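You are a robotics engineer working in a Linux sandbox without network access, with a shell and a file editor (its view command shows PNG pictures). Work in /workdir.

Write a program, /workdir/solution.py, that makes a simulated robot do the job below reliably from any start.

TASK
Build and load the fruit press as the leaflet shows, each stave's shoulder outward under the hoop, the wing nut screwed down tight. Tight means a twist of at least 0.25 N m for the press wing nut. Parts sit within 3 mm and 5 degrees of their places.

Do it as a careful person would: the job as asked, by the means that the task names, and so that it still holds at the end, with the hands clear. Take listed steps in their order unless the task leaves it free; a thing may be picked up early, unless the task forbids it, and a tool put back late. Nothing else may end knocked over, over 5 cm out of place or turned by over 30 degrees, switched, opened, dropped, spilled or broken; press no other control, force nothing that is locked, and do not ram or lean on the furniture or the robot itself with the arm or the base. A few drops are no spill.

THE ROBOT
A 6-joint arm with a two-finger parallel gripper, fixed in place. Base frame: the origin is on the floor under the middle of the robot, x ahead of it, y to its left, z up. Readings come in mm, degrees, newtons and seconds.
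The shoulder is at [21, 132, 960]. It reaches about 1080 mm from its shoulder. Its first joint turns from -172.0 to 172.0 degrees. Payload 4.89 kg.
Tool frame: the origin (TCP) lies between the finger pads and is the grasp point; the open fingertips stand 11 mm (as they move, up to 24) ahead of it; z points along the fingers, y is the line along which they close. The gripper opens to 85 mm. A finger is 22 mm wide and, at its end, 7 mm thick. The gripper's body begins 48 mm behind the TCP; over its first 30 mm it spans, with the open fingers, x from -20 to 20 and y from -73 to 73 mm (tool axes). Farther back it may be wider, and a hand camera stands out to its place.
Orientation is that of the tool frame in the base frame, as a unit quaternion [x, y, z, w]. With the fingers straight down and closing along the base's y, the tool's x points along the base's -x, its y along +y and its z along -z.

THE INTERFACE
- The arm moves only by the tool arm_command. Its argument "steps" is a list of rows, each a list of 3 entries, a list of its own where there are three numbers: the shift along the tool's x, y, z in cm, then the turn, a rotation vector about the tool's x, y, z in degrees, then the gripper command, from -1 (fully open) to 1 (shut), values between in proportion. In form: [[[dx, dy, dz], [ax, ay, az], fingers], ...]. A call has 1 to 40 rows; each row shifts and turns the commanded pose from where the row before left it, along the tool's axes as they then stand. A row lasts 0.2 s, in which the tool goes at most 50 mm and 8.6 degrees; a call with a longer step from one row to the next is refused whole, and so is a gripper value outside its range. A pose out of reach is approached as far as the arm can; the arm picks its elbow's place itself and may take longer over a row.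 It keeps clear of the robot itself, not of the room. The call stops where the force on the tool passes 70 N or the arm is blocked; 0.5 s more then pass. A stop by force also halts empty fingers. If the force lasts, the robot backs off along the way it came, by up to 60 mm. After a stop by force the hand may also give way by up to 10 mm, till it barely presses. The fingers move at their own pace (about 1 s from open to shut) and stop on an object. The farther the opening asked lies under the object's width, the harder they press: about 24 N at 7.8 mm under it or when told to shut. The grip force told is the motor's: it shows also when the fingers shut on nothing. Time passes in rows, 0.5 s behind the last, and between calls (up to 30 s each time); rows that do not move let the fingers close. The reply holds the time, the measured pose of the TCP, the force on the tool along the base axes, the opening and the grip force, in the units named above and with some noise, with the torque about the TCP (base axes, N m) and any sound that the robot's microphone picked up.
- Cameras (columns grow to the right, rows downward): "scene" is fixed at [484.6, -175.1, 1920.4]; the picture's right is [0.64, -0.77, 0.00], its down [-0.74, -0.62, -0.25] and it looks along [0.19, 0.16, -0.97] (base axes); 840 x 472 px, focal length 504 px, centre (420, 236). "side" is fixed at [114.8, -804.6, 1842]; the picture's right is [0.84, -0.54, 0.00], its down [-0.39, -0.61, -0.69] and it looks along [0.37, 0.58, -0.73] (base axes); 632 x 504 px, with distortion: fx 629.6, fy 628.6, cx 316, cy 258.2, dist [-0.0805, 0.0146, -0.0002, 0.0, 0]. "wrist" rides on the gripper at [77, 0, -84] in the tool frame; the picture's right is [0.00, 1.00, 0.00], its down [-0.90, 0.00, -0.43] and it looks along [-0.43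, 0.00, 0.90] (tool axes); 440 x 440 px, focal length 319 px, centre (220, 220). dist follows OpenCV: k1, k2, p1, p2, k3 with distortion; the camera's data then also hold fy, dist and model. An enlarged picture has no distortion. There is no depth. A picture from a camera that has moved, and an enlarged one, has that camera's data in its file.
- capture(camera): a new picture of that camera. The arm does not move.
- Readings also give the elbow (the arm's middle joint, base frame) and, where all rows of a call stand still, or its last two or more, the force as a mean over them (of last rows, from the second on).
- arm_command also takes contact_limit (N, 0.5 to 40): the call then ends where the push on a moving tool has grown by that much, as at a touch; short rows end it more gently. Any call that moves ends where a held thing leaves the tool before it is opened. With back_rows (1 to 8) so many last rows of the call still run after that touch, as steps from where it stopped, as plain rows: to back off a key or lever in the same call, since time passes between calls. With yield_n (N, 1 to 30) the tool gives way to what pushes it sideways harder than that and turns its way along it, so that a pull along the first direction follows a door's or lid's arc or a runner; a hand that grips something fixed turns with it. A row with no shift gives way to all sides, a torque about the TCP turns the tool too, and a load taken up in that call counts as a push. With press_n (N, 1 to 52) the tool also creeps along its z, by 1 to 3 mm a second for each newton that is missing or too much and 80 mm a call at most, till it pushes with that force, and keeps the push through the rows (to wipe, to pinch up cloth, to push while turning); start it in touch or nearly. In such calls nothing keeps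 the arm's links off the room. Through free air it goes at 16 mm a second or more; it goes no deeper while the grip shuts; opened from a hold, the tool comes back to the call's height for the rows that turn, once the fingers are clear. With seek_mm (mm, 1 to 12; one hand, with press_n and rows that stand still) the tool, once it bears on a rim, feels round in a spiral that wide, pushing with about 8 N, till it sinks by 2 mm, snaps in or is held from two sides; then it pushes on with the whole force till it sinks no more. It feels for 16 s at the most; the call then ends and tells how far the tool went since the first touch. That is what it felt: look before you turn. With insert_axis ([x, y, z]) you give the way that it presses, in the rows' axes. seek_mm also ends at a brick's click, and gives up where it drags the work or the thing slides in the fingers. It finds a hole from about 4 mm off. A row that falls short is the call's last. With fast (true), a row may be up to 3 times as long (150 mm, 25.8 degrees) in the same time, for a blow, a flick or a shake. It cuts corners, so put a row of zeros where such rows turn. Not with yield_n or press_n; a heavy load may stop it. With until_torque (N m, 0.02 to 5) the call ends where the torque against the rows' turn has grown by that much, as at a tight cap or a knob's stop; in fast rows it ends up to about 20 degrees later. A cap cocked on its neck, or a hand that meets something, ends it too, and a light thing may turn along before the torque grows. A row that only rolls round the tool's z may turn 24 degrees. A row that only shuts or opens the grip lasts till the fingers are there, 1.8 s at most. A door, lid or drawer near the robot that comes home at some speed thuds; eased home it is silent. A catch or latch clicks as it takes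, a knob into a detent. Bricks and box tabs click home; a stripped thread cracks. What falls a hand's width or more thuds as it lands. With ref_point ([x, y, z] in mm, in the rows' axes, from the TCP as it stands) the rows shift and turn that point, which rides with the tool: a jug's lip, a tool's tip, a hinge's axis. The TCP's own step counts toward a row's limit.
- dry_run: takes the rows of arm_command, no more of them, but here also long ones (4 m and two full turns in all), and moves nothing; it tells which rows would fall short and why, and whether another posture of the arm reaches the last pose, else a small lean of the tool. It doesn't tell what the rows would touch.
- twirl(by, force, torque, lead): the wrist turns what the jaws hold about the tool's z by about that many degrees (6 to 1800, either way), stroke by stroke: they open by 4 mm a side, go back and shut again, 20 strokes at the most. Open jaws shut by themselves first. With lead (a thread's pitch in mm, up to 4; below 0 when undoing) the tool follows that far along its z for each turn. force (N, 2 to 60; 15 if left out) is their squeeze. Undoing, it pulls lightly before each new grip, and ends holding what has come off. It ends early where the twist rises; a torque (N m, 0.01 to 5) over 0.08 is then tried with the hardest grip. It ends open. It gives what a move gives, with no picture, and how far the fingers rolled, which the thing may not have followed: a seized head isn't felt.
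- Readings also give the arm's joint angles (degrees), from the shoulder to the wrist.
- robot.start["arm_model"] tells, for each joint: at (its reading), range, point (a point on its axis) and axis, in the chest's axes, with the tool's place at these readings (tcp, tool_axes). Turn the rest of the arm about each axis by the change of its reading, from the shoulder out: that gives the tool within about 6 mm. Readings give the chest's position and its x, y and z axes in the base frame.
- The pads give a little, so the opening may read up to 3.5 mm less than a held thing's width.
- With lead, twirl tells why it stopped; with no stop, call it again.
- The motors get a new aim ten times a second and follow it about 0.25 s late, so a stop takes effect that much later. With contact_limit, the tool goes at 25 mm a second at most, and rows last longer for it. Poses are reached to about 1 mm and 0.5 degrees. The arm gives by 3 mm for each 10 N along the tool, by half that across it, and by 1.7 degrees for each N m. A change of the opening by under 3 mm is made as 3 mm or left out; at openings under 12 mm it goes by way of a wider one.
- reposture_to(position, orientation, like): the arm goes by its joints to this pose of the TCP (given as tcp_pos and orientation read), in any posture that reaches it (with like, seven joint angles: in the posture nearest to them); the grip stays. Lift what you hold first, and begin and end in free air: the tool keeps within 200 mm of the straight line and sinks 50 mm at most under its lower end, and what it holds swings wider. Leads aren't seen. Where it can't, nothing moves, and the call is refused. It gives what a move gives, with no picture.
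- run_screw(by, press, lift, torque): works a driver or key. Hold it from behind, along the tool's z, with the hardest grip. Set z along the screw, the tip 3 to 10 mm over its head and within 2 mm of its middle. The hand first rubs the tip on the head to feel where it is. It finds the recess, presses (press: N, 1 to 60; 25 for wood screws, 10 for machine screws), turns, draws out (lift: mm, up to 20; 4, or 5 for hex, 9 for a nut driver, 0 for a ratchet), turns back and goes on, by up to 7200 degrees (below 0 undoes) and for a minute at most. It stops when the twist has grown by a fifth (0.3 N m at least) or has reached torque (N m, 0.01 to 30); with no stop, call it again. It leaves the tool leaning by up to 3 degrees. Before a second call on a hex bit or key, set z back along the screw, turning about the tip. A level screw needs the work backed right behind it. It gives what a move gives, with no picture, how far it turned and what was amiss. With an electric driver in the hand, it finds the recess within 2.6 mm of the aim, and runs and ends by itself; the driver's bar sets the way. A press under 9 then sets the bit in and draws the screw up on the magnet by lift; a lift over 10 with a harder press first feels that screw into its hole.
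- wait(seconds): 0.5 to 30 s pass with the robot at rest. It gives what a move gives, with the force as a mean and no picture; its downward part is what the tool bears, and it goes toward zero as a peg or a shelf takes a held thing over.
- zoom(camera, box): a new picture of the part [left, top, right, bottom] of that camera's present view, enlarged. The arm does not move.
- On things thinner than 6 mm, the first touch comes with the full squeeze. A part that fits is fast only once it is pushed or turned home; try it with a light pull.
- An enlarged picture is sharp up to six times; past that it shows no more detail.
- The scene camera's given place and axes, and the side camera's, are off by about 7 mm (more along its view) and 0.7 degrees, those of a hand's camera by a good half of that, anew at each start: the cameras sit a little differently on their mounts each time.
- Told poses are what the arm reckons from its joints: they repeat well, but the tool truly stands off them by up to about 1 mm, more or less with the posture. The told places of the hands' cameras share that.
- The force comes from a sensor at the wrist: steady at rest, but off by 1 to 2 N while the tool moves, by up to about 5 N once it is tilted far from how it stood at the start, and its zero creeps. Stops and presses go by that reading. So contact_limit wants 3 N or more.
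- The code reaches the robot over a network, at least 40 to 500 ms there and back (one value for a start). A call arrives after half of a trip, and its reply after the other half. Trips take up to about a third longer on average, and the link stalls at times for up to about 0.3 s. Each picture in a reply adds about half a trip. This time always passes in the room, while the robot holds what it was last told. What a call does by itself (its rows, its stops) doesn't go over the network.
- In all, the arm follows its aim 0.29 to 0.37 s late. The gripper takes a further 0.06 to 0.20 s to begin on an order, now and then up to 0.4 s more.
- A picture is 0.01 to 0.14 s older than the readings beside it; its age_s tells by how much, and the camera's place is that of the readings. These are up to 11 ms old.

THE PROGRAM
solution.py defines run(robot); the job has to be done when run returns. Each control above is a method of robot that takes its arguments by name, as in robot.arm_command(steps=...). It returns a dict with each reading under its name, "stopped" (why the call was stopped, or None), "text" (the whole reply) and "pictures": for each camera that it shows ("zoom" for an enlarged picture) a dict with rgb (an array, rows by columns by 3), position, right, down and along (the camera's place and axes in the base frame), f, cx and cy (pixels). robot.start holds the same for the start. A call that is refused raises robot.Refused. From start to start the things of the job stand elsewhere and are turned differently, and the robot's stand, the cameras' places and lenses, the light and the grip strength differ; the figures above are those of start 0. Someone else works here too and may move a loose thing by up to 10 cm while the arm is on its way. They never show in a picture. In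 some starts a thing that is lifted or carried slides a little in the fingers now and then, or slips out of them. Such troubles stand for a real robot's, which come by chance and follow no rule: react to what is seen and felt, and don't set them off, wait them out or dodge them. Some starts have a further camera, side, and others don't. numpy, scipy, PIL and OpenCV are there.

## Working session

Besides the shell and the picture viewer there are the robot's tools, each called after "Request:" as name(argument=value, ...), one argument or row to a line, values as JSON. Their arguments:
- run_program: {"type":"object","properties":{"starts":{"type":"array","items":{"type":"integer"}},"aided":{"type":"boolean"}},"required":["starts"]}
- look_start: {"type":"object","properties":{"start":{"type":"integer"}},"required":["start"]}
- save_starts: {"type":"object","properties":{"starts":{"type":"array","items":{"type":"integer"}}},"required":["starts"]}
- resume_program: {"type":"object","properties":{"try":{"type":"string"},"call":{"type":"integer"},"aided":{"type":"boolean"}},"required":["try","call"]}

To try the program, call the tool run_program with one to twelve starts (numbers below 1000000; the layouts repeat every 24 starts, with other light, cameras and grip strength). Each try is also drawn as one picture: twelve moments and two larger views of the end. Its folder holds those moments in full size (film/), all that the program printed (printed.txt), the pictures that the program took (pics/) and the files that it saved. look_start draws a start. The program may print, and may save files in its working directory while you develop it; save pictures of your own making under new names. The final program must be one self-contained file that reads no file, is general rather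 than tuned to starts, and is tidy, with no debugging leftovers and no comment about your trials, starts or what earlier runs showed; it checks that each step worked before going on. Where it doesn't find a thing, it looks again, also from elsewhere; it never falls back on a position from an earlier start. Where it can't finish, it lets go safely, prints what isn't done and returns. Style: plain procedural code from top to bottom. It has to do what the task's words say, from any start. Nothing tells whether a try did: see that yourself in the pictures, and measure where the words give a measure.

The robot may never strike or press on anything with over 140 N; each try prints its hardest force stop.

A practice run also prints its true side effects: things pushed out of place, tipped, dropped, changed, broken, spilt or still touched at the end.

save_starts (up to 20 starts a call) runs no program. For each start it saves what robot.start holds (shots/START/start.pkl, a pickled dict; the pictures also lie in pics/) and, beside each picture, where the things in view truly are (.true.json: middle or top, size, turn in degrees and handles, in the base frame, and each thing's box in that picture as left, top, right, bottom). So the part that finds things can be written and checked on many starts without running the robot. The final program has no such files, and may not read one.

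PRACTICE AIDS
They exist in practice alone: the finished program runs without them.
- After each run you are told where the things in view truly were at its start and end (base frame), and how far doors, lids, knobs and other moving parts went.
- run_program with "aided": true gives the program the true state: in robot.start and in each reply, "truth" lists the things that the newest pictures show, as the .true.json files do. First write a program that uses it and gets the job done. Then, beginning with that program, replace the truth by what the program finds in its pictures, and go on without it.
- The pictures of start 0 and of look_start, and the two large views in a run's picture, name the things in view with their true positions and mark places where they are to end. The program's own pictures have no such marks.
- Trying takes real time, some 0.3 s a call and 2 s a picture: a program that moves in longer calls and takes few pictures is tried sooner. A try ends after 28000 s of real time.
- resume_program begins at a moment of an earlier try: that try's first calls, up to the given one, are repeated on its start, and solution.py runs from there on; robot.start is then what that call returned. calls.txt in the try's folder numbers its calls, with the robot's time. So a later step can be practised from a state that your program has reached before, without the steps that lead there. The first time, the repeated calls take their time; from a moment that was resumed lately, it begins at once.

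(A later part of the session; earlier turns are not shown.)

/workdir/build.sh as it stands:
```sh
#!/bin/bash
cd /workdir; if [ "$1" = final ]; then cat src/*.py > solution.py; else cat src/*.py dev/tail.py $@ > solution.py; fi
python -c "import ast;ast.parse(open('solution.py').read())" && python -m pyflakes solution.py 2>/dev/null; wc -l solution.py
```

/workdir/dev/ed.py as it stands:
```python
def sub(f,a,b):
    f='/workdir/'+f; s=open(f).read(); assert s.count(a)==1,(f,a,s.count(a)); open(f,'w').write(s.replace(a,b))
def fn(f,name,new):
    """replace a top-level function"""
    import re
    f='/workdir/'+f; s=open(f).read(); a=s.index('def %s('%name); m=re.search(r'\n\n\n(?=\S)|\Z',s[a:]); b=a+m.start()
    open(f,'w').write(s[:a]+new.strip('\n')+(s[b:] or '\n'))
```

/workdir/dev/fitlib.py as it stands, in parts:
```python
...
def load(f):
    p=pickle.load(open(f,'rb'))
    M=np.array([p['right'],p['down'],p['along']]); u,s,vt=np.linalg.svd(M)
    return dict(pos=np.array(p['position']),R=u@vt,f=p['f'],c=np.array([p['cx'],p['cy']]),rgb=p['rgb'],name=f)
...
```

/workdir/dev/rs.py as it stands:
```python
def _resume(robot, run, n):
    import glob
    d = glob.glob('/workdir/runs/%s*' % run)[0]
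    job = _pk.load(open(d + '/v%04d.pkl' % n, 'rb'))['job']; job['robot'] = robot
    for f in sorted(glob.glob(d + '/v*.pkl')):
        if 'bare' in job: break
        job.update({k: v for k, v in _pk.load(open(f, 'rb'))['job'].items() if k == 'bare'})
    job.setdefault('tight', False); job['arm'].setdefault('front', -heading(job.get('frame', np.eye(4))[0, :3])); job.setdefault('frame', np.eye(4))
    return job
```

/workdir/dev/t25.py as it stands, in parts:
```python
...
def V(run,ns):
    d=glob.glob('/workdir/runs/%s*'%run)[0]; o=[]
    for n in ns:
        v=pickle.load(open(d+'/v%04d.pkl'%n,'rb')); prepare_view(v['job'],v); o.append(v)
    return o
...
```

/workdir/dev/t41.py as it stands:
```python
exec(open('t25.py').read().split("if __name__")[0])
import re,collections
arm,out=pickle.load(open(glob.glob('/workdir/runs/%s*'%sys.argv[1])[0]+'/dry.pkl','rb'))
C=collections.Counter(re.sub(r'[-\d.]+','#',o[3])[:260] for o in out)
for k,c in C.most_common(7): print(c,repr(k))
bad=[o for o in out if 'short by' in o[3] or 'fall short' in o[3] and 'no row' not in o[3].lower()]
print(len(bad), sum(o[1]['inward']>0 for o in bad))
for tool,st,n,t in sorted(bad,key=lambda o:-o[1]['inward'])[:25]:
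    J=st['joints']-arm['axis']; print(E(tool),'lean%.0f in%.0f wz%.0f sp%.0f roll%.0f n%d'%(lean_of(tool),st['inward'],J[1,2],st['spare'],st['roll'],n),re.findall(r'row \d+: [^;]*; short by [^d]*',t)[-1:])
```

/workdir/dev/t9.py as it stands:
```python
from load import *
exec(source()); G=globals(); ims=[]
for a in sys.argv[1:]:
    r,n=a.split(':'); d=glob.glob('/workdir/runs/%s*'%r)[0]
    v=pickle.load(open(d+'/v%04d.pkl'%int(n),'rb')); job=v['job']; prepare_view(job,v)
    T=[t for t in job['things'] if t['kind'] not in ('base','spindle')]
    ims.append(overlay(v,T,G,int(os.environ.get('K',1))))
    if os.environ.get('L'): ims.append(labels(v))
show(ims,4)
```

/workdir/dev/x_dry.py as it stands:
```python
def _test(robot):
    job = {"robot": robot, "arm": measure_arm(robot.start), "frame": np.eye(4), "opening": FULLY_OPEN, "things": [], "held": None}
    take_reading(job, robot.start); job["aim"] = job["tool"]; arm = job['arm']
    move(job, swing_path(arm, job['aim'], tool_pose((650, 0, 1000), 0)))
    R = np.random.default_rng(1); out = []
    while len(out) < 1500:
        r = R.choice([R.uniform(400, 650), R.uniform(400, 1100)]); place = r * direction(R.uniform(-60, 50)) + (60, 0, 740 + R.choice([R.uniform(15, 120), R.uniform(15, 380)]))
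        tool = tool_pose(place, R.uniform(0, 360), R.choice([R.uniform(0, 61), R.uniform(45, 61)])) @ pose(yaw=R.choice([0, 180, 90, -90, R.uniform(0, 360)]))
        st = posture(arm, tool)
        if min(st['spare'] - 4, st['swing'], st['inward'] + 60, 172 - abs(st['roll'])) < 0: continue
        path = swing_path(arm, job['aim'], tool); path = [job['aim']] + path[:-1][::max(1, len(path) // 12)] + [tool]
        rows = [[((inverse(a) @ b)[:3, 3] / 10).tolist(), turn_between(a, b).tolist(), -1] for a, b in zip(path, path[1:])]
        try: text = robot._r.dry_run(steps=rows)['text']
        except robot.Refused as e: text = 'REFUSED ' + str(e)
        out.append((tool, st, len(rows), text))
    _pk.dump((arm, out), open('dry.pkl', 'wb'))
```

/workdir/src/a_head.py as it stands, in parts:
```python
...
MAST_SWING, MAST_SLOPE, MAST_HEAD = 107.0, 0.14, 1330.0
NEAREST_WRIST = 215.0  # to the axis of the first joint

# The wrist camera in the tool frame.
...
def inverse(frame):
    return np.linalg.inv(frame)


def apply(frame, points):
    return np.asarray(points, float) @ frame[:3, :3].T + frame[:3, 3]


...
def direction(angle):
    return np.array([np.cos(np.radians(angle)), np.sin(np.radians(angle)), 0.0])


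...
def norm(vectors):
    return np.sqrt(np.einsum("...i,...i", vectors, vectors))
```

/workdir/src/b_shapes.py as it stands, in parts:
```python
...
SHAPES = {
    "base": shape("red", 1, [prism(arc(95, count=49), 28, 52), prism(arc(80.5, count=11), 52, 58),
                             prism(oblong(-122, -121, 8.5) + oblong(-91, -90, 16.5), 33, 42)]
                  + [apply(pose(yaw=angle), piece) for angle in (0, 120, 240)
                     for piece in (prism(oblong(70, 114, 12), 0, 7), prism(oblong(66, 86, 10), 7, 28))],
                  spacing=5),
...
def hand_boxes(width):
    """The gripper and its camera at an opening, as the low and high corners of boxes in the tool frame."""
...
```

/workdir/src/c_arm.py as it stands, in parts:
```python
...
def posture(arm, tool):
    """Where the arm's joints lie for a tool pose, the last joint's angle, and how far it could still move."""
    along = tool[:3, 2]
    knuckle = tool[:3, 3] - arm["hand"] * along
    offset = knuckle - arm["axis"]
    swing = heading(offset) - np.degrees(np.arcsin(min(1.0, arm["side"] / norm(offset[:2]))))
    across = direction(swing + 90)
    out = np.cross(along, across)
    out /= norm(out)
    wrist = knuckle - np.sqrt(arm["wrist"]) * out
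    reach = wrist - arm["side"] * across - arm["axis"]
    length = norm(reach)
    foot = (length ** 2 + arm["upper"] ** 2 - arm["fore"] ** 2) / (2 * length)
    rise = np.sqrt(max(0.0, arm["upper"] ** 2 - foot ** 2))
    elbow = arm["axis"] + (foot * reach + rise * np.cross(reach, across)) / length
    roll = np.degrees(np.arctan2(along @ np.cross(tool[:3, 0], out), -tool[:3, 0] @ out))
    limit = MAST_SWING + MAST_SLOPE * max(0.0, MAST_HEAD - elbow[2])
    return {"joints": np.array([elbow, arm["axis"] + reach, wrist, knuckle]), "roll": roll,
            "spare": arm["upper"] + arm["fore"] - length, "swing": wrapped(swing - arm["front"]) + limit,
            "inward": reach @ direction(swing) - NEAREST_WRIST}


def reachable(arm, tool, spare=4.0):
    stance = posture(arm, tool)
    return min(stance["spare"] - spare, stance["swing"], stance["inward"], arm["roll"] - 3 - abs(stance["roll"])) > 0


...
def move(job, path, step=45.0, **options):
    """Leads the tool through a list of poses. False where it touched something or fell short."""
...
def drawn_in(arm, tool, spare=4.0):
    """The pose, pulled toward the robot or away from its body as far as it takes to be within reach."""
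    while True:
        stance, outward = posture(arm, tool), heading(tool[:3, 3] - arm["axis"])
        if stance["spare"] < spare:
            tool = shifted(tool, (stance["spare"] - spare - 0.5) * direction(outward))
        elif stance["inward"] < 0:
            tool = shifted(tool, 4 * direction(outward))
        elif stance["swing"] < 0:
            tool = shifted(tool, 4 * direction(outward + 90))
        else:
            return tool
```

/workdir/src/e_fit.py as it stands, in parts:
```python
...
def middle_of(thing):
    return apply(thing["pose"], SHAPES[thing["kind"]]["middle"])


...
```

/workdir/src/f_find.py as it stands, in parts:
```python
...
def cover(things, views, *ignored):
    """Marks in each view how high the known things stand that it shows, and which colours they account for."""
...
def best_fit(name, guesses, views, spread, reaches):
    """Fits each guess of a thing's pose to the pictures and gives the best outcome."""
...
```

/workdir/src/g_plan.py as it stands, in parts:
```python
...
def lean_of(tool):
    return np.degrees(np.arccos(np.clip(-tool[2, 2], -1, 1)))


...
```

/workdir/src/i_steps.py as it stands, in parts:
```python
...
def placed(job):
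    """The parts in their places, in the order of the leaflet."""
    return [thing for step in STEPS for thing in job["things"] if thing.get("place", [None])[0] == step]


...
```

```bash
cd /workdir/dev; cat > t42.py <<'E'
exec(open('t25.py').read().split("if __name__")[0])
arm,out=pickle.load(open(glob.glob('/workdir/runs/%s*'%sys.argv[1])[0]+'/dry.pkl','rb'))
R=[]
for tool,st,n,t in out:
    J=st['joints']; f=J[1]-J[0]; f/=norm(f); o=J[3]-J[2]; o/=norm(o); ac=J[2]-J[1]; ac/=norm(ac)
    seg=J[0]+np.linspace(0,1,60)[:,None]*(J[1]-J[0]); near=apply(inverse(tool),seg); B=hand_boxes(85)
    d=norm(np.maximum(np.maximum(B[:,:1]-near,near-B[:,1:]),0)).min(1)
    R.append(('short' in t, np.degrees(np.arccos(f@o)), np.degrees(np.arcsin(tool[:3,2]@ac)), st['roll'], st['inward'], d[:8].min(), *d[8:]))
R=np.array(R); np.set_printoptions(precision=0)
print('bad fold side roll inward fingers body wrist back cam'); print(R[R[:,0]>0])
ok=R[R[:,0]==0]; print(ok[np.argsort(-ok[:,1])[:14]]); print(ok[:,4:].min(0))
E
python t42.py 063
```

```text
bad fold side roll inward fingers body wrist back cam
[[   1.  169.  -15.  -79.  -21.  205.  177.   96.  203.  110.]
 [   1.   60.  -59. -101.  348.   95.   64.   73.  128.   99.]
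 [   1.  148.   34. -119.   38.  279.  243.  150.  251.  237.]
 [   1.  167.    3.  -27.  -26.  232.  196.  105.  210.  155.]
 [   1.  179.    9.  -96.  -37.  240.  208.  109.  223.  150.]
 [   1.  151.   49. -132.    3.  301.  266.  166.  257.  256.]
 [   1.  153.   17.   77.   47.  255.  220.  129.  202.  244.]
 [   1.  174.    0.  -90.  -42.  228.  197.  107.  218.  140.]
 [   1.   93.  -59.   72.  168.   93.   63.   78.  100.  126.]
 [   1.  147.   43.   53.    9.  293.  258.  163.  249.  257.]
 [   1.  176.  -16.  101.  -54.  194.  163.   86.  119.  191.]
 [   1.  176.   21.   77.  -55.  256.  222.  117.  181.  233.]
 [   1.  179.    6.  -94.  -43.  236.  204.  108.  221.  146.]
 [   1.   22.  -57.   60.  588.   95.   67.   84.  109.  121.]]
[[   0.  167.  -13.  -83.   33.  207.  178.  102.  207.  116.]
 [   0.  166.  -12. -166.    4.  188.  155.   99.  166.  170.]
 [   0.  166.   24.  164.   -6.  270.  234.  131.  208.  236.]
 [   0.  159.  -21.  104.   22.  192.  166.  100.  124.  201.]
 [   0.  158.    3.  -47.   14.  248.  217.  114.  230.  149.]
 [   0.  156.   -8.  -86.   55.  215.  185.  109.  218.  135.]
 [   0.  155.  -23. -161.  -34.  166.  135.  101.  152.  165.]
 [   0.  154.  -22.  -72.  -50.  193.  167.  103.  203.   98.]
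 [   0.  154.   -5.    3.   89.  210.  177.  112.  201.  170.]
 [   0.  153.   -6.    6.  -47.  205.  172.  112.  198.  171.]
 [   0.  152.   -3.   -8.   24.  218.  185.  110.  210.  159.]
 [   0.  152.   27.  -20.  -44.  280.  247.  140.  252.  201.]
 [   0.  152.    0.   -0.   90.  221.  188.  116.  212.  175.]
 [   0.  151.    1.   89.   47.  231.  198.  116.  171.  230.]]
[-58.  94.  64.  65.  64.  25.]
```

```bash
cd /workdir; python - <<'E'
import sys; sys.path.insert(0,'dev')
from ed import *
sub('src/a_head.py','''NEAREST_WRIST = 215.0  # to the axis of the first joint
''','''# The cosines of the angles by which the wrist may fold back on the forearm, and the hand turn toward it.
MOST_FOLD, MOST_TUCK = -0.77, -0.8
''')
sub('src/c_arm.py','''            "inward": reach @ direction(swing) - NEAREST_WRIST}''',
'''            "fold": (wrist - elbow) @ out / arm["fore"] - MOST_FOLD, "tuck": along @ across - MOST_TUCK}''')
sub('src/c_arm.py','''    return min(stance["spare"] - spare, stance["swing"], stance["inward"], arm["roll"] - 3 - abs(stance["roll"])) > 0''',
'''    return (stance["spare"] > spare and abs(stance["roll"]) < arm["roll"] - 3
            and min(stance["swing"], stance["fold"], stance["tuck"]) > 0)''')
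sub('src/c_arm.py','''stance["inward"] < 0''','''stance["fold"] < 0''')
sub('dev/x_dry.py','''if min(st['spare'] - 4, st['swing'], st['inward'] + 60, 172 - abs(st['roll'])) < 0: continue''','''if not reachable(arm, tool) or min(st['fold'], st['tuck']) > 0.35 and R.random() < 0.9: continue''')
sub('dev/x_dry.py','default_rng(1)','default_rng(2)')
sub('dev/t41.py','''sum(o[1]['inward']>0 for o in bad))''',''')''')
s=open('dev/t41.py').read().replace("'inward'","'fold'").replace('in%.0f','fold%.2f'); open('dev/t41.py','w').write(s)
E
awk 'length>120' src/*.py; ./build.sh dev/x_dry.py
```

```text
2209 solution.py
```

Request:
resume_program(
  try="063_start109",
  call=0,
  aided=true,
)

```text
refused: call: 1 to 1501 in that try
```

```bash
cd /workdir/dev; python t41.py 064
```

```text
Traceback (most recent call last):
  File "/workdir/dev/t41.py", line 3, in <module>
    arm,out=pickle.load(open(glob.glob('/workdir/runs/%s*'%sys.argv[1])[0]+'/dry.pkl','rb'))
                             ~~~~~~~~~~~~~~~~~~~~~~~~~~~~~~~~~~~~~~~~~~^^^
IndexError: list index out of range
```

Request:
resume_program(
  try="063_start109",
  call=1,
  aided=true,
)

```text
start 109: the program ran to its end; ended at 171 s after 1501 calls; force stops 0; side effects: none; picture: runs/064_start109/film.png
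truly, at the start (base frame, mm): oak stave middle [817.0, 291.0, 792.0], turned 15.0 degrees; oak stave middle [626.0, 423.0, 792.0], turned -109.0 degrees; oak stave middle [827.0, -102.0, 792.0], turned -122.0 degrees; oak stave middle [785.0, -2.0, 792.0], turned 117.0 degrees; oak stave middle [839.0, -14.0, 792.0], turned -173.0 degrees; oak stave middle [821.0, 68.0, 792.0], turned -172.0 degrees; oak stave middle [847.0, 214.0, 792.0], turned 115.0 degrees; oak stave middle [482.0, 296.0, 792.0], turned 8.0 degrees; oak stave middle [693.0, 359.0, 792.0], turned 74.0 degrees; oak stave middle [723.0, 26.0, 792.0], turned 69.0 degrees; pulp bundle middle [474.0, 180.0, 771.0], turned -174.0 degrees; half-moon board middle [590.0, 205.0, 747.0], turned -70.0 degrees; pulp bundle middle [588.0, 43.0, 771.0], turned -140.0 degrees; half-moon board middle [565.0, 314.0, 747.0], turned -80.0 degrees; press block middle [716.0, -261.0, 751.0], turned -90.0 degrees; press block middle [522.0, -445.0, 751.0], turned -98.0 degrees
truly, at the end (base frame, mm): oak stave middle [817.0, 291.0, 792.0], turned 15.0 degrees; oak stave middle [626.0, 423.0, 792.0], turned -109.0 degrees; oak stave middle [827.0, -102.0, 792.0], turned -122.0 degrees; oak stave middle [785.0, -2.0, 792.0], turned 117.0 degrees; oak stave middle [839.0, -14.0, 792.0], turned -173.0 degrees; oak stave middle [821.0, 68.0, 792.0], turned -172.0 degrees; oak stave middle [847.0, 214.0, 792.0], turned 115.0 degrees; oak stave middle [482.0, 296.0, 792.0], turned 8.0 degrees; oak stave middle [693.0, 359.0, 792.0], turned 74.0 degrees; oak stave middle [723.0, 26.0, 792.0], turned 69.0 degrees; pulp bundle middle [474.0, 180.0, 771.0], turned -174.0 degrees; half-moon board middle [590.0, 205.0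, 747.0], turned -70.0 degrees; pulp bundle middle [588.0, 43.0, 771.0], turned -140.0 degrees; half-moon board middle [565.0, 314.0, 747.0], turned -80.0 degrees; press block middle [716.0, -261.0, 751.0], turned -90.0 degrees; press block middle [522.0, -445.0, 751.0], turned -98.0 degrees
```

```bash
cd /workdir/dev; python t41.py 064
```

```text
1488 'every row is in reach'
6 "would fall short: row # (row #: the arm would meet the robot's body; short by # mm and # degrees; no clear posture reaches the last pose from here; it does with the tool turned by [#, #, #] degrees about the base axes)"
3 "would fall short: row #, # (row #: the arm would meet the robot's body; short by # mm and # degrees; another posture of the arm reaches the last pose)"
3 "would fall short: row #, # (row #: the arm would meet the robot's body; short by # mm and # degrees; no clear posture reaches the last pose from here; it does with the tool turned by [#, #, #] degrees about the base axes)"
12
[374.9 253.4 820.8][ 65.  -50.4 180. ] lean50 fold0.30 wz-10 sp701 roll109 n12 ["row 11: the arm would meet the robot's body; short by 4.0 mm an"]
[ 294.7 -345.5  971.6][-61.2 -56.6 180. ] lean57 fold0.29 wz65 sp688 roll164 n18 ["row 17: the arm would meet the robot's body; short by 15.0 mm an"]
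[432.2 166.7 877.3][ 34.1 -47.3 180. ] lean47 fold0.28 wz26 sp705 roll139 n19 ["row 18: the arm would meet the robot's body; short by 11.0 mm an"]
[486.  -60.1 883.7][  6.7 -51.5 180. ] lean51 fold0.26 wz19 sp686 roll135 n23 ["row 23: the arm would meet the robot's body; short by 9.0 mm an"]
[ 329.2 -356.1  934.9][-132.8    0.  -122.8] lean57 fold0.23 wz36 sp674 roll-124 n12 ["row 12: the arm would meet the robot's body; short by 14.0 mm an"]
[ 293.5 -340.8  919.3][ 26.9   0.  130.5] lean50 fold0.21 wz43 sp688 roll75 n21 ["row 20: the arm would meet the robot's body; short by 7.0 mm an"]
[458.9 114.7 810.5][ -53.8    0.  -132.4] lean48 fold0.10 wz-27 sp689 roll-146 n22 ["row 21: the arm would meet the robot's body; short by 7.0 mm an"]
[453.1 127.1 822.1][-140.4   52.3 -180. ] lean52 fold0.07 wz-28 sp700 roll-61 n10 ["row 10: the arm would meet the robot's body; short by 28.0 mm an"]
[ 501.3 -232.8  784.5][-178.6   60.2  180. ] lean60 fold0.05 wz-104 sp577 roll-55 n9 ["row 9: the arm would meet the robot's body; short by 11.0 mm an"]
[465.4  50.1 802.9][-155.5   45.9 -180. ] lean46 fold0.03 wz-32 sp694 roll-53 n7 ["row 7: the arm would meet the robot's body; short by 25.0 mm an"]
[ 416.2 -200.9  847. ][ 78.    0.  126.1] lean54 fold0.01 wz-16 sp718 roll35 n12 ["row 11: the arm would meet the robot's body; short by 19.0 mm an"]
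[ 471.1 -129.2  787.2][110.2  16.7 125.8] lean56 fold0.00 wz-72 sp664 roll4 n8 ["row 8: the arm would meet the robot's body; short by 14.0 mm an"]
```

```bash
cd /workdir; python - <<'E'
import sys; sys.path.insert(0,'dev')
from ed import *
sub('src/a_head.py','''MOST_FOLD, MOST_TUCK = -0.77, -0.8
''','''MOST_FOLD, MOST_TUCK = -0.69, -0.8
NEAREST_WRIST = 200.0  # to the shoulder
''')
sub('src/c_arm.py','''            "fold": (wrist - elbow) @ out / arm["fore"] - MOST_FOLD, "tuck": along @ across - MOST_TUCK}''',
'''            "folded": length < NEAREST_WRIST or (wrist - elbow) @ out < MOST_FOLD * arm["fore"],
            "tucked": along @ across < MOST_TUCK}''')
sub('src/c_arm.py','''    return (stance["spare"] > spare and abs(stance["roll"]) < arm["roll"] - 3
            and min(stance["swing"], stance["fold"], stance["tuck"]) > 0)''',
'''    return (stance["spare"] > spare and stance["swing"] > 0 and abs(stance["roll"]) < arm["roll"] - 3
            and not stance["folded"] and not stance["tucked"])''')
sub('src/c_arm.py','''stance["fold"] < 0''','''stance["folded"]''')
sub('src/c_arm.py','''    """Where the arm's joints lie for a tool pose, the last joint's angle, and how far it could still move."""''',
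'''    """Where the arm's joints lie for a tool pose, the last joint's angle, and how it stands to its limits."""''')
sub('dev/x_dry.py','''min(st['fold'], st['tuck']) > 0.35 and R.random() < 0.9''','''lean_of(tool) < 45 and st['spare'] < 450 and R.random() < 0.9''')
sub('dev/x_dry.py','default_rng(2)','default_rng(3)')
s=open('dev/t41.py').read().replace("'fold'","'spare'").replace('fold%.2f','%.0f'); open('dev/t41.py','w').write(s)
E
awk 'length>120' src/*.py; ./build.sh dev/x_dry.py
```

```text
2211 solution.py
```

Request:
resume_program(
  try="063_start109",
  call=1,
  aided=true,
)

```text
start 109: the program ran to its end; ended at 173 s after 1501 calls; force stops 0; side effects: none; picture: runs/065_start109/film.png
truly, at the start (base frame, mm): oak stave middle [817.0, 291.0, 792.0], turned 15.0 degrees; oak stave middle [626.0, 423.0, 792.0], turned -109.0 degrees; oak stave middle [827.0, -102.0, 792.0], turned -122.0 degrees; oak stave middle [785.0, -2.0, 792.0], turned 117.0 degrees; oak stave middle [839.0, -14.0, 792.0], turned -173.0 degrees; oak stave middle [821.0, 68.0, 792.0], turned -172.0 degrees; oak stave middle [847.0, 214.0, 792.0], turned 115.0 degrees; oak stave middle [482.0, 296.0, 792.0], turned 8.0 degrees; oak stave middle [693.0, 359.0, 792.0], turned 74.0 degrees; oak stave middle [723.0, 26.0, 792.0], turned 69.0 degrees; pulp bundle middle [474.0, 180.0, 771.0], turned -174.0 degrees; half-moon board middle [590.0, 205.0, 747.0], turned -70.0 degrees; pulp bundle middle [588.0, 43.0, 771.0], turned -140.0 degrees; half-moon board middle [565.0, 314.0, 747.0], turned -80.0 degrees; press block middle [716.0, -261.0, 751.0], turned -90.0 degrees; press block middle [522.0, -445.0, 751.0], turned -98.0 degrees
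truly, at the end (base frame, mm): oak stave middle [817.0, 291.0, 792.0], turned 15.0 degrees; oak stave middle [626.0, 423.0, 792.0], turned -109.0 degrees; oak stave middle [827.0, -102.0, 792.0], turned -122.0 degrees; oak stave middle [785.0, -2.0, 792.0], turned 117.0 degrees; oak stave middle [839.0, -14.0, 792.0], turned -173.0 degrees; oak stave middle [821.0, 68.0, 792.0], turned -172.0 degrees; oak stave middle [847.0, 214.0, 792.0], turned 115.0 degrees; oak stave middle [482.0, 296.0, 792.0], turned 8.0 degrees; oak stave middle [693.0, 359.0, 792.0], turned 74.0 degrees; oak stave middle [723.0, 26.0, 792.0], turned 69.0 degrees; pulp bundle middle [474.0, 180.0, 771.0], turned -174.0 degrees; half-moon board middle [590.0, 205.0, 747.0], turned -70.0 degrees; pulp bundle middle [588.0, 43.0, 771.0], turned -140.0 degrees; half-moon board middle [565.0, 314.0, 747.0], turned -80.0 degrees; press block middle [716.0, -261.0, 751.0], turned -90.0 degrees; press block middle [522.0, -445.0, 751.0], turned -98.0 degrees
```

```bash
cd /workdir/dev; python t41.py 065; python mock.py 30 | tail -3
```

```text
1499 'every row is in reach'
1 "would fall short: row # (row #: the arm would meet the robot's body; short by # mm and # degrees; another posture of the arm reaches the last pose)"
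1
[ 322.9 -436.2  776. ][-28.9 -56.  180. ] lean56 563 wz-95 sp563 roll124 n15 ["row 15: the arm would meet the robot's body; short by 4.0 mm an"]
30 [] 64s rows 2582 {'look': 25.0, 'go': 25.0, 'down': 7.8, 'leave': 0.4} [] 
    pu(118/200 r40 g2) pu(73/87 r41 g2) bo(114/200 r44 g2) bo(76/187 r55 g2) wi*ASIDE*(11/12 r15 g10) st(65/70 r30 g13) st(41/117 r37 g17) st(7/70 r28 g16) st(26/69 r23 g17) st(7/69 r47 g14) st(47/70 r24 g17) st(44/69 r41 g17) st(7/69 r42 g17) st(7/70 r37 g17) st(7/69 r48 g17) ho(119/200 r38 g12) bl(142/200 r38 g2) bl(151/200 r36 g2) bl(69/166 r37 g3) bl(109/200 r47 g3) wi(160/200 r36 g12)
```

```bash
cd /workdir; ./lr 062_start122 340 44 190; ls runs/062_start122/film | head -20
```

```text
#341 put_aside hoop [615.4 270.2 742.8][-0.6 0.1 0.] s0.50
#349 IP [] 
#353 I [615. 270.] ho60 
#359 TAKE True hoop [614.8 269.6 741.7][-0.2 -0. -0.] s0.61 grip [85. 0. 26.][180. 0. 180.] w16 -> 0 w 16.0
#361 carry False 1.0s [759. -54. 935.]
#363 borne False ho 0.24 held
#363 held ho [7.5 -0.1 -32.9][0.1 -21.1 0.] w 16.0 err SLID
#366 borne False ho 0.27 held
#370 put_aside hoop [615.7 269.3 742.6][0.1 -0.6 -0.2] s0.50
#378 IP [] 
#382 I [616. 269.] ho56 
#388 TAKE True hoop [615.3 269.5 741.7][0.3 0. -0.1] s0.56 grip [85. 0. 26.][180. 0. 180.] w16 -> 0 w 16.0
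#391 held ho [5. 0. -21.5][-0. -11.4 0.] w 16.0 err SLID
#399 STEP the hoop True
#403 I [775. -179.] bl81 wi86 
#409 TAKE True block [774.6 -178.3 739.8][-34.7 -0. 0.5] s0.82 grip [25.4 -0. 34.8][-180. -15. -180.] w22 -> 0 w 22.0
#424 I [761. -424.] bl91 bl89 
#430 TAKE True block [761.2 -423.7 741.7][-69.1 0. -0.1] s0.92 grip [25.4 -0. 34.8][180. -15. 180.] w22 -> 1 w 22.0
#433 !! INJECT block [41. -65. 151.] w 0.0
#434 carry False 0.9s [841. -131. 943.]
#441 I [841. -131.] bl50 
#449 IP ['block [42.6 3.9 76.][89.7 0. 0.1] s0.49'] 
#455 push_in None block [779.1 3.5 859.7][90. 0. -0.] s0.49
#463 IP ['block [18.8 -0.7 74.2][89.4 0.1 -0.7] s0.72'] 
#469 TAKE True block [778.8 -1.3 858.][89.2 0.1 -0.7] s0.72 grip [-25.4 0. 34.8][-180. 15. -180.] w22 -> 1 w 22.0
#480 CHECK False block [-8.5 7.2 0.4][2.4 0.1 0.1] s0.23 OLD
#480 CHECK False board [-2. 2. -1.][-0.6 -0.1 0.2] s0.84 OLD
#488 IP ['board [2.1 -29.1 62.][-90.3 -0. -0.1] s0.74'] short ['block']
#488 STEP the boards True
#492 I [581. -398.] bl86 wi91 short ['block']
#498 TAKE True block [580.5 -398.1 741.7][58.6 -0. -0.] s0.86 grip [25.4 0. 34.8][-180. -15. -180.] w22 -> 0 w 22.0
#510 STEP the lower blocks True
#514 I [675. -554.] bl92 bl84 
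#520 TAKE True block [676. -554.5 739.3][-107.3 1. 0.7] s0.93 grip [22. 0. 35.2][180. 0. 180.] w22 -> 1 w 22.0
#524 !! INJECT block [44. -69. 125.] w 0.0
#525 carry False 1.0s [867. -118. 937.]
#532 I [867. -118.] bl90 
#536 I [944. -188.] bl89 
#542 TAKE True block [944.8 -188.3 741.7][-63.5 0. -0.] s0.89 grip [-22. -0. 35.2][180. 0. 180.] w22 -> 1 w 22.0
#557 I [733. -521.] bl85 
#563 TAKE True block [733.5 -520.9 741.7][53.9 0. -0.3] s0.86 grip [-22. 0. 35.2][-0. 0. 180.] w22 -> 0 w 22.0
#575 STEP the upper blocks True
#579 I [659. -277.] wi84 
#585 TAKE True wing nut [659.1 -277.1 741.7][169.9 0. 0.1] s0.85 grip [0. 0. 34.1][-0. 0. 180.] w36 -> 0 w 36.0
00_0s.png
01_63s.png
02_131s.png
03_212s.png
04_345s.png
05_482s.png
06_749s.png
07_978s.png
08_1225s.png
09_1513s.png
10_1778s.png
11_2079s.png
```

View /workdir/runs/062_start122/film.png

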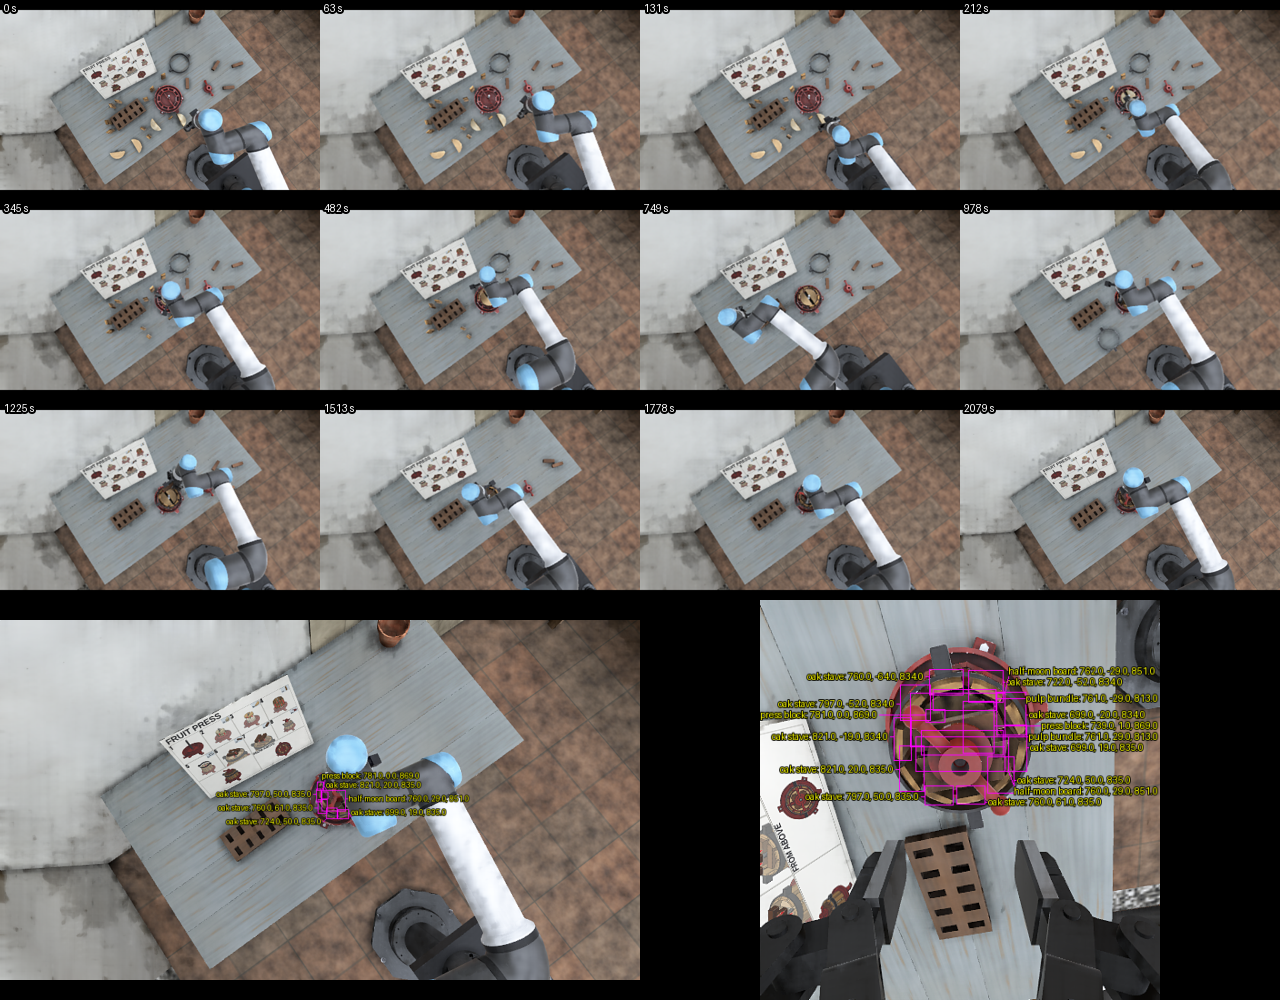

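```bash
cd /workdir; ./lg 062_start122 '' 200 | sed -e 's/^\[.*\]#/#/' | awk '{n=substr($1,2)+0} n>=388 && n<=400' | cut -c1-200; awk '{n=substr($1,2)+0} n>=388 && n<=395' runs/062_start122/calls.log | cut -c1-170; echo; for r in runs/0[456]*; do grep -hE "held ho|CHECK .* hoop" $r/log.txt 2>/dev/null | sed -e 's/^\[.*\]#/#/' -e 's/#[0-9]* t[0-9]* *//' -e 's/held ho \[[^]]*\]\[ *[-0-9.]* *\([-0-9.]*\).*/d\1/' -e 's/CHECK \(.\).* hoop \[\(.*\)\]\[\(.*\)\] s\([0-9.]*\).*/\1(\2|\3|\4)/' | tr -s ' ' | tr '\n' ' ' | sed -e "s|^|${r:5:12} |" -e 's/$/\n/'; done | tail -42; cd dev; python t9.py 062_start122:391 062_start122:397 062_start122:399 062_start122:447
```

```text
#388 borne True ho 0.70 grip
#388 TAKE True hoop [615.3 269.5 741.7][0.3 0. -0.1] s0.56 grip [85. 0. 26.][180. 0. 180.] w16 o38 c4.5 -> 0 w 16.0
#390 carry True 0.8s [760. -86. 927.]
#391 borne True ho 0.51 held
#391 held ho [5. 0. -21.5][-0. -11.4 0.] w 16.0 err SLID
#393 lower True [0.3 -0.6 -1.5]
#399 CHECK True hoop [-0.6 -0.9 0.2][-0.3 -0.6 -2.7] s0.72 
#399 old True board [-2. 0.1 -0.7][0.6 -0.1 -0.2] s0.85 OLD
#399 old True board [-2.1 1.8 -0.6][-0.7 -0.3 -0.2] s0.90 OLD
#399 STEP the hoop True
#388 capt {'camera': 'wrist'} tNone pNone FNone TNone wNone/None  
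#389 arm_ {'steps': 38, 'contact_limit': 7.0} t1159.9 p[760.4, -49.0, 936.2] F[-0.3, -0.8, -0.9] T[-0.11, -0.04, 0.0] w16.0/19.7  
#390 arm_ {'steps': 6, 'contact_limit': 6.0} t1162.8 p[760.4, -84.9, 927.2] F[-1.0, 0.2, 2.3] T[0.26, -0.1, 0.01] w16.0/20.3  
#391 zoom {'camera': 'wrist', 'box': [10, 0, 430, 420]} tNone pNone FNone TNone wNone/None  
#392 arm_ {'steps': 3, 'contact_limit': 6.0} t1165.4 p[760.5, -88.8, 921.0] F[-0.6, -0.8, -1.5] T[-0.15, -0.07, -0.03] w16.0/19.4  
#393 arm_ {'steps': 24, 'contact_limit': 6.0} t1170.4 p[759.8, -88.4, 891.7] F[-0.6, 0.3, -0.8] T[-0.17, -0.15, -0.01] w16.0/20.1 stopped in row 20: TOUCH 
#394 arm_ {'steps': 2} t1172.1 p[760.0, -88.4, 892.0] F[-0.9, 0.0, 0.6] T[-0.04, -0.13, -0.03] w22.4/0.1  
#395 arm_ {'steps': 8} t1174.8 p[759.6, -87.4, 991.4] F[-0.3, 0.7, 0.5] T[-0.14, -0.04, -0.04] w22.8/0.1  

046_start60 d0. T(-0.1 -0.3 -0.3| 0.4 -0.5 2.1|0.43) 
046_start61 d0. T(-0.4 0.6 -1. | 0.1 -0.6 2.1|0.42) 
046_start63 d0. T(-0.4 -0. -0.7| 0.3 -0.2 2.4|0.44) 
048_start72 d0. T(-0.3 0.5 -0.3| 0.2 -0.6 1.9|0.43) 
048_start73 d0. T(-0.4 -0.3 -0.4| 0.2 -0.3 2.4|0.44) 
048_start75 d0. T(0.4 0.6 0.1|-0. 0.2 2.3|0.46) 
048_start76 d0. T(-0.3 0.1 0. | 0.3 -0.4 2.6|0.43) 
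048_start77 d0. T(-0.4 0.3 -0. |-0. -0.2 2.6|0.44) 
048_start78 d0. T(-0.2 -0.4 -0.3|-0.3 -0.2 2.5|0.41) 
048_start79 d0. T(-0.5 -0.2 -0.6|-0. -0.2 2.4|0.40) 
049_start74 d0. d0. d0. d0. d0. d0. d0. d0. d0. T(-2.3 -0.8 -0.7|-0.1 -0.6 -2. |0.69) 
050_start73 T( 0.8 -0.2 0.1|-0. 1.5 -0.3|0.66) F( 0.5 -2.7 0.9|1.5 0.6 0.8|0.70) 
051_start73 T(-0.4 -0.7 1.1|-0. 0. 0.5|0.76) 
052_start73 F( 2.3 -3.8 -0. | 1.1 -0.6 1.5|0.64) T(-0.4 -0.7 -0.6|-0. -0.4 2. |0.71) 
053_start81 d0. d0. d0. d0. 
053_start82 d0. T( 1. -0. -0.5|-0.1 -0. 2.5|0.68) 
053_start83 d0. T( 0.3 0.5 -0.1|-0. -0.2 2.3|0.70) T( 0.7 0. -0.8|-0.1 -1.1 -0.3|0.61) 
053_start84 d0. T( 0.6 0.5 -0.2| 0.2 -0.4 2.2|0.72) T(-0.4 0.1 -0.4|-0. 1.2 -0.3|0.64) 
053_start86 d0. d0. d0. d0. d0. T( 0.3 -0.5 -0.2| 0.4 1.3 -1.9|0.71) 
053_start87 d0. T( 0.2 1. -0.6|0. 0.5 1.9|0.72) 
055_start82 T( 0.5 -0.2 0.1|-0.1 1.5 -0.3|0.61) 
056_start81 d0. d0. d0. d0. 
057_start81 d57.6 d-0. d-32.1 d0. 
061_start101 d0. T(-0.2 -0.3 -0.1| 0. -0.4 2.4|0.69) 
061_start102 d0. T(-0.5 0.2 0.1| 0.3 -0.2 2.4|0.69) 
061_start103 d0. T(-0.7 -0.3 0.3| 0.1 0.1 -2.5|0.74) 
061_start104 d28.8 d0. d-15.7 d0. d-9.7 T(-0.6 -0.8 -0.3| 0.1 -0.3 -2.5|0.71) 
061_start105 d55.3 d2.1 d0. T( 0.1 0.4 -0.9|-0.1 0.3 2.1|0.66) 
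061_start106 d0. T(-0.2 -0. -0.3|-0. -0.2 -2.6|0.72) 
061_start107 d0. T(-0.3 -0.1 -0.5| 0.3 -0.2 -2.1|0.69) 
061_start96 d0. T( 0.2 -0.3 -0.9| 0.1 0.5 -1.9|0.70) 
061_start97 d0. T(-0.3 0.2 -0.3| 0.1 -0.2 2.2|0.71) 
061_start99 d0. T(-0.1 0.7 -0.5|-0.1 -0.1 2.4|0.71) 
062_start108 d0. T(-0. -0.1 0.2|-0.1 0.5 -2.5|0.73) 
062_start110 d0. T(0.3 0.5 0.1| 0.4 -1.3 2. |0.72) 
062_start111 d0. d0. d0. T( 0.2 0.2 -1.1| 0.3 0.6 -1.9|0.71) 
062_start120 d0. T( 0.1 0.1 -0.1| 0.1 -0.5 2.5|0.69) 
062_start121 d0. T( 0.2 0.1 -0.8| 0.3 -0.4 2. |0.63) 
062_start122 d0. d0. d-26.8 d0. d-21.1 d0. d-11.4 T(-0.6 -0.9 0.2|-0.3 -0.6 -2.7|0.72) 
062_start123 d0. T(-0.6 0.4 -0.1| 0. -0.1 2.3|0.69) 
062_start124 d0. T( 0.6 0.8 -0.7|-0.1 0.3 2. |0.69) 
062_start125 d0. T( 0.7 0.2 -0.6|-0.3 0.2 2.1|0.67) 
```

View /workdir/m0.png

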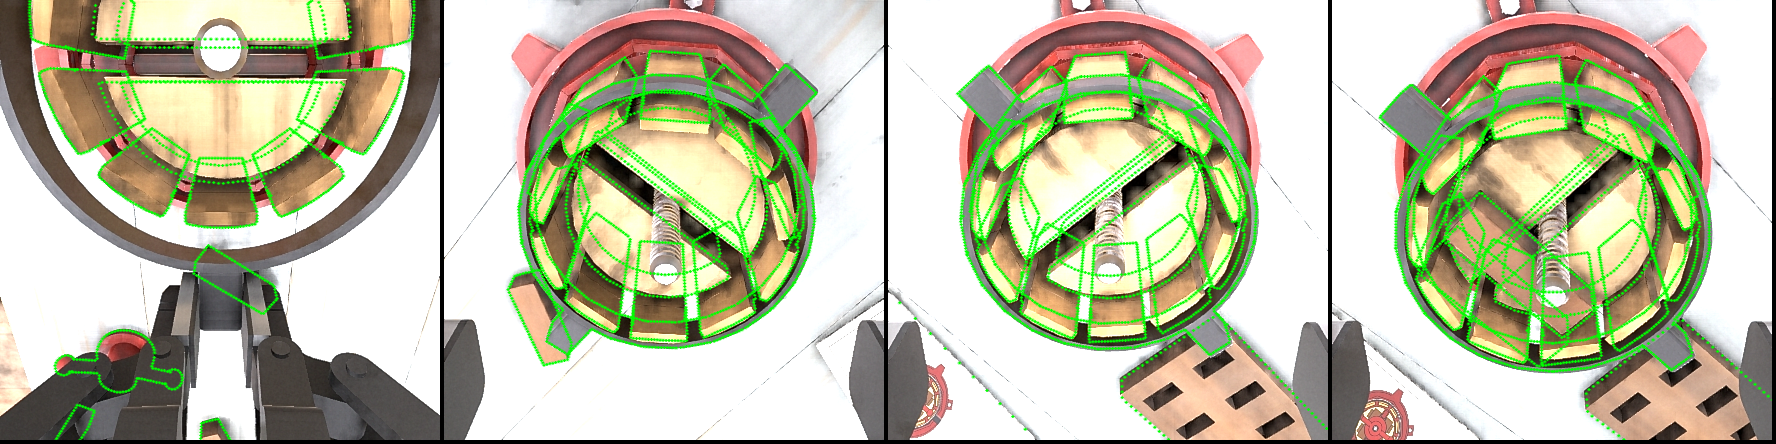

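```bash
cd /workdir/dev; sed -n 1,131p ../src/e_fit.py | sed -n '20,131p'; cat > t43.py <<'E'
exec(open('t25.py').read().split("if __name__")[0])
import re
for r in sys.argv[2:]:
    L=open(glob.glob('/workdir/runs/%s*'%r)[0]+'/log.txt').read()
    for n in re.findall(r'#(\d+) t\d+ +CHECK \w+ hoop',L)[-1:]:
        n=int(n); job=_resume(None,r,n); vs=V(r,[n-2,n]); o=[]
        tr=[apply(job['frame'],t['centre']) for v in vs for t in v['truth'] or [] if t['name']=='oak stave']
        for t in sorted((t for t in placed(job) if t['kind']=='stave'),key=lambda t:t['place']):
            cover(job['things'],vs,t); f=best_fit('stave',[t['goal']],vs,eval(sys.argv[1]),(4,3,2,1.5,1))
            e=apply(inverse(t['goal']),middle_of(f))-SHAPES['stave']['middle']
            te=min((apply(inverse(t['goal']),c)-SHAPES['stave']['middle'] for c in tr),key=norm) if tr else [9]
            o.append('%.1f(%.0f)s%d'%(e[0],te[0],100*f['score']))
        print(r,' '.join(o))
E
python t43.py SEATED 062_start122 062_start120 062_start110 062_start108 061_start104;  python t43.py "(0.3,0.3,1,1,3,1)" 062_start122 062_start120 062_start110 062_start108 061_start104
```

```text
def score_of(thing):
    return thing["score"]


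def scale_at(view, place):
    """Pixels for each mm at a place."""
    return view["f"] / max(30.0, (place - view["camera"][:3, 3]) @ view["camera"][:3, 2])


def outline(thing, view):
    """Points along a thing's silhouette, and the outward direction in the picture at each."""
    pieces, points, normals = pieces_of(thing), [], []
    for piece in pieces:
        pixels = project(view, piece)
        order = cv2.convexHull(pixels.astype(np.float32), returnPoints=False)[:, 0]
        onward = np.append(order[1:], order[0])
        sides = pixels[onward] - pixels[order]
        lengths = norm(sides)
        ends = np.cumsum(lengths)
        marks = np.arange(2.0, ends[-1], max(3.0, ends[-1] / 120))
        index = np.searchsorted(ends, marks)
        share = ((ends[index] - marks) / lengths[index])[:, None]
        points.append(share * piece[order[index]] + (1 - share) * piece[onward[index]])
        normals.append(sides[index, ::-1] * (1, -1) / lengths[index, None])
    points, normals = np.vstack(points), np.vstack(normals)
    outer = sample(hull_mask(view, pieces), project(view, points) + 2.5 * normals) == 0
    return points[outer], normals[outer]


def kindred(colour, view):
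    """How well each pixel suits a colour, or one that it may take on in strong light or in shade."""
    return sum(view["colours"][other] for other in (WOODS if colour in WOODS else [colour]))


def likeness(name, view):
    """An image of the tints, and of how well each pixel suits a kind of thing."""
    colour = SHAPES[name]["colour"]
    if colour not in view["likeness"]:
        suits = cv2.dilate(2 * kindred(colour, view) + view["colours"][colour], np.ones((3, 3)))
        view["likeness"][colour] = np.dstack([view["tints"], suits])
    return view["likeness"][colour]


def silhouette_edges(thing, view):
    return *outline(thing, view), likeness(thing["kind"], view)


def top_edges(thing, view):
    """The base's top faces, which are told from what lies round them by their brightness."""
    points, ways = apply(thing["pose"], BASE_EDGES[0]), BASE_EDGES[1] @ thing["pose"][:3, :3].T
    pixels = project(view, points)
    normals = (project(view, points + np.cross(UP, ways)) - pixels)[:, ::-1] * (-1, 1)
    normals *= np.sign(np.sum((project(view, points + ways) - pixels) * normals, axis=1))[:, None]
    return points, normals / norm(normals)[:, None], view["brightness"]


def find_edges(view, points, normals, image, reach, step):
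    """Where the image falls most along each normal, and by how much."""
    offsets = np.arange(-reach - step, reach + step + 0.1, 0.5)
    lines = project(view, points)[:, None] + normals[:, None] * offsets[:, None]
    profile = np.cumsum(sample(image, lines), axis=1)
    span = int(2 * step)
    inner = (profile[:, span:-span] - profile[:, :-2 * span]) / span
    outer = (profile[:, 2 * span:] - profile[:, span:-span]) / span
    falls = inner - outer if image.ndim == 2 else inner[..., 3] * norm((inner - outer)[..., :3])
    offsets = offsets[span:-span] + 0.25
    best = np.argmax(falls * (1 - 0.3 * (offsets / reach) ** 2), axis=1)
    found = project(view, points) + normals * offsets[best][:, None]
    clear = np.minimum(*(sample(view["clear"], found + side * step * normals) for side in (-1, 1))) > 0.9
    return found, np.where(clear & (best > 0) & (best < len(offsets) - 1), falls[np.arange(len(best)), best], 0)


def fit(thing, views, spread, reaches, edges=silhouette_edges, mount=None, about=None):
    """Moves a thing's pose till its edges lie on those in the pictures.

    spread tells how far it may move along and round the axes of about; reaches, how far off edges are
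    sought in each round. With mount, the camera's error is fitted too, and returned.
    """
    about = pose(middle_of(thing)) if about is None else about
    start = inverse(about) @ thing["pose"]
    spread = np.r_[spread, MOUNT_SPREAD if mount is not None else []]
    change = np.r_[np.zeros(6), mount if mount is not None else []]
    for reach in reaches:
        found = []
        for view in views:
            points, normals, image = edges(thing, view)
            scale = scale_at(view, middle_of(thing))
            pixels, falls = find_edges(view, points, normals, image, max(1.5, reach * scale), max(2.0, scale))
            keep = (falls > 0.15) & in_sight(view, points)
            found.append((view, points[keep], normals[keep] / scale, pixels[keep], np.minimum(falls[keep], 0.5)))
        weight = np.concatenate([entry[-1] for entry in found])
        back = inverse(thing["pose"])

        def gaps(values):
            shift = nudged(about, values[:6]) @ start @ back
            for view in views if mount is not None else []:
                view["camera"] = nudged(view["told"], values[6:])
            return np.concatenate([np.sum((project(view, apply(shift, points)) - pixels) * normals, axis=1)
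                                   for view, points, normals, pixels, _ in found])

        slopes = np.array([gaps(change + 0.01 * unit) for unit in np.eye(len(change))])
        now = gaps(change)
        slopes, step = (slopes - now) / 0.01, np.zeros(len(change))
        for _ in range(5):
            trust = weight / (1 + ((now + step @ slopes) / (0.25 * reach + 0.15)) ** 2) / (0.2 * reach) ** 2
            step = -np.linalg.solve((slopes * trust) @ slopes.T + np.diag(spread ** -2.0),
                                    (slopes * trust) @ now + change / spread ** 2)
        change += step
        gaps(change)
        thing["pose"] = nudged(about, change[:6]) @ start
    return change[6:]
062_start122 -0.1(-0)s75 -0.8(-2)s60 -0.2(-3)s60 0.0(-2)s66 -0.2(0)s84 -0.2(1)s82 0.5(1)s83 -0.3(0)s80 -0.2(-0)s84 -0.1(-0)s79
062_start120 0.0(-1)s76 0.3(1)s78 -0.3(0)s79 0.3(0)s74 -0.6(0)s79 -0.2(0)s85 0.0(-1)s86 -0.2(-0)s75 0.0(-1)s79 0.8(0)s83
062_start110 -0.4(0)s86 -0.3(-1)s78 0.1(0)s85 0.4(-0)s81 0.0(0)s81 0.2(-1)s79 0.2(0)s86 -0.6(-0)s72 -0.1(-0)s80 0.6(1)s85
062_start108 0.1(-1)s72 0.1(-0)s83 -0.2(-0)s85 0.3(0)s82 -0.3(-0)s76 -0.2(0)s77 0.1(0)s86 -0.3(0)s78 -0.1(0)s82 -0.0(-1)s84
061_start104 0.0(9)s77 -2.1(9)s80 0.7(9)s89 0.2(9)s73 0.1(9)s81 -0.3(9)s78 0.2(9)s87 0.1(9)s85 -0.1(9)s85 0.4(9)s83
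062_start122 -0.1(-0)s76 -0.8(-2)s60 0.1(-3)s46 0.0(-2)s65 -0.2(0)s86 -0.2(1)s82 0.5(1)s84 -0.3(0)s81 -0.1(-0)s85 -0.2(-0)s75
062_start120 0.1(-1)s76 0.1(1)s81 -0.3(0)s79 0.3(0)s74 -0.6(0)s79 -0.2(0)s86 0.0(-1)s85 -0.3(-0)s73 -0.1(-1)s74 0.8(0)s83
062_start110 -0.5(0)s86 -0.1(-1)s77 0.2(0)s85 0.4(-0)s80 0.0(0)s80 0.2(-1)s80 0.2(0)s86 -0.8(-0)s73 0.0(-0)s78 0.4(1)s83
062_start108 -0.1(-1)s72 0.1(-0)s83 -0.2(-0)s85 0.3(0)s81 -0.0(-0)s81 -0.1(0)s81 0.1(0)s87 -0.3(0)s78 -0.3(0)s79 -0.2(-1)s84
061_start104 -0.0(9)s76 -2.4(9)s80 0.6(9)s87 0.3(9)s74 0.1(9)s81 -0.3(9)s69 0.2(9)s87 0.1(9)s84 0.0(9)s83 0.3(9)s84
```

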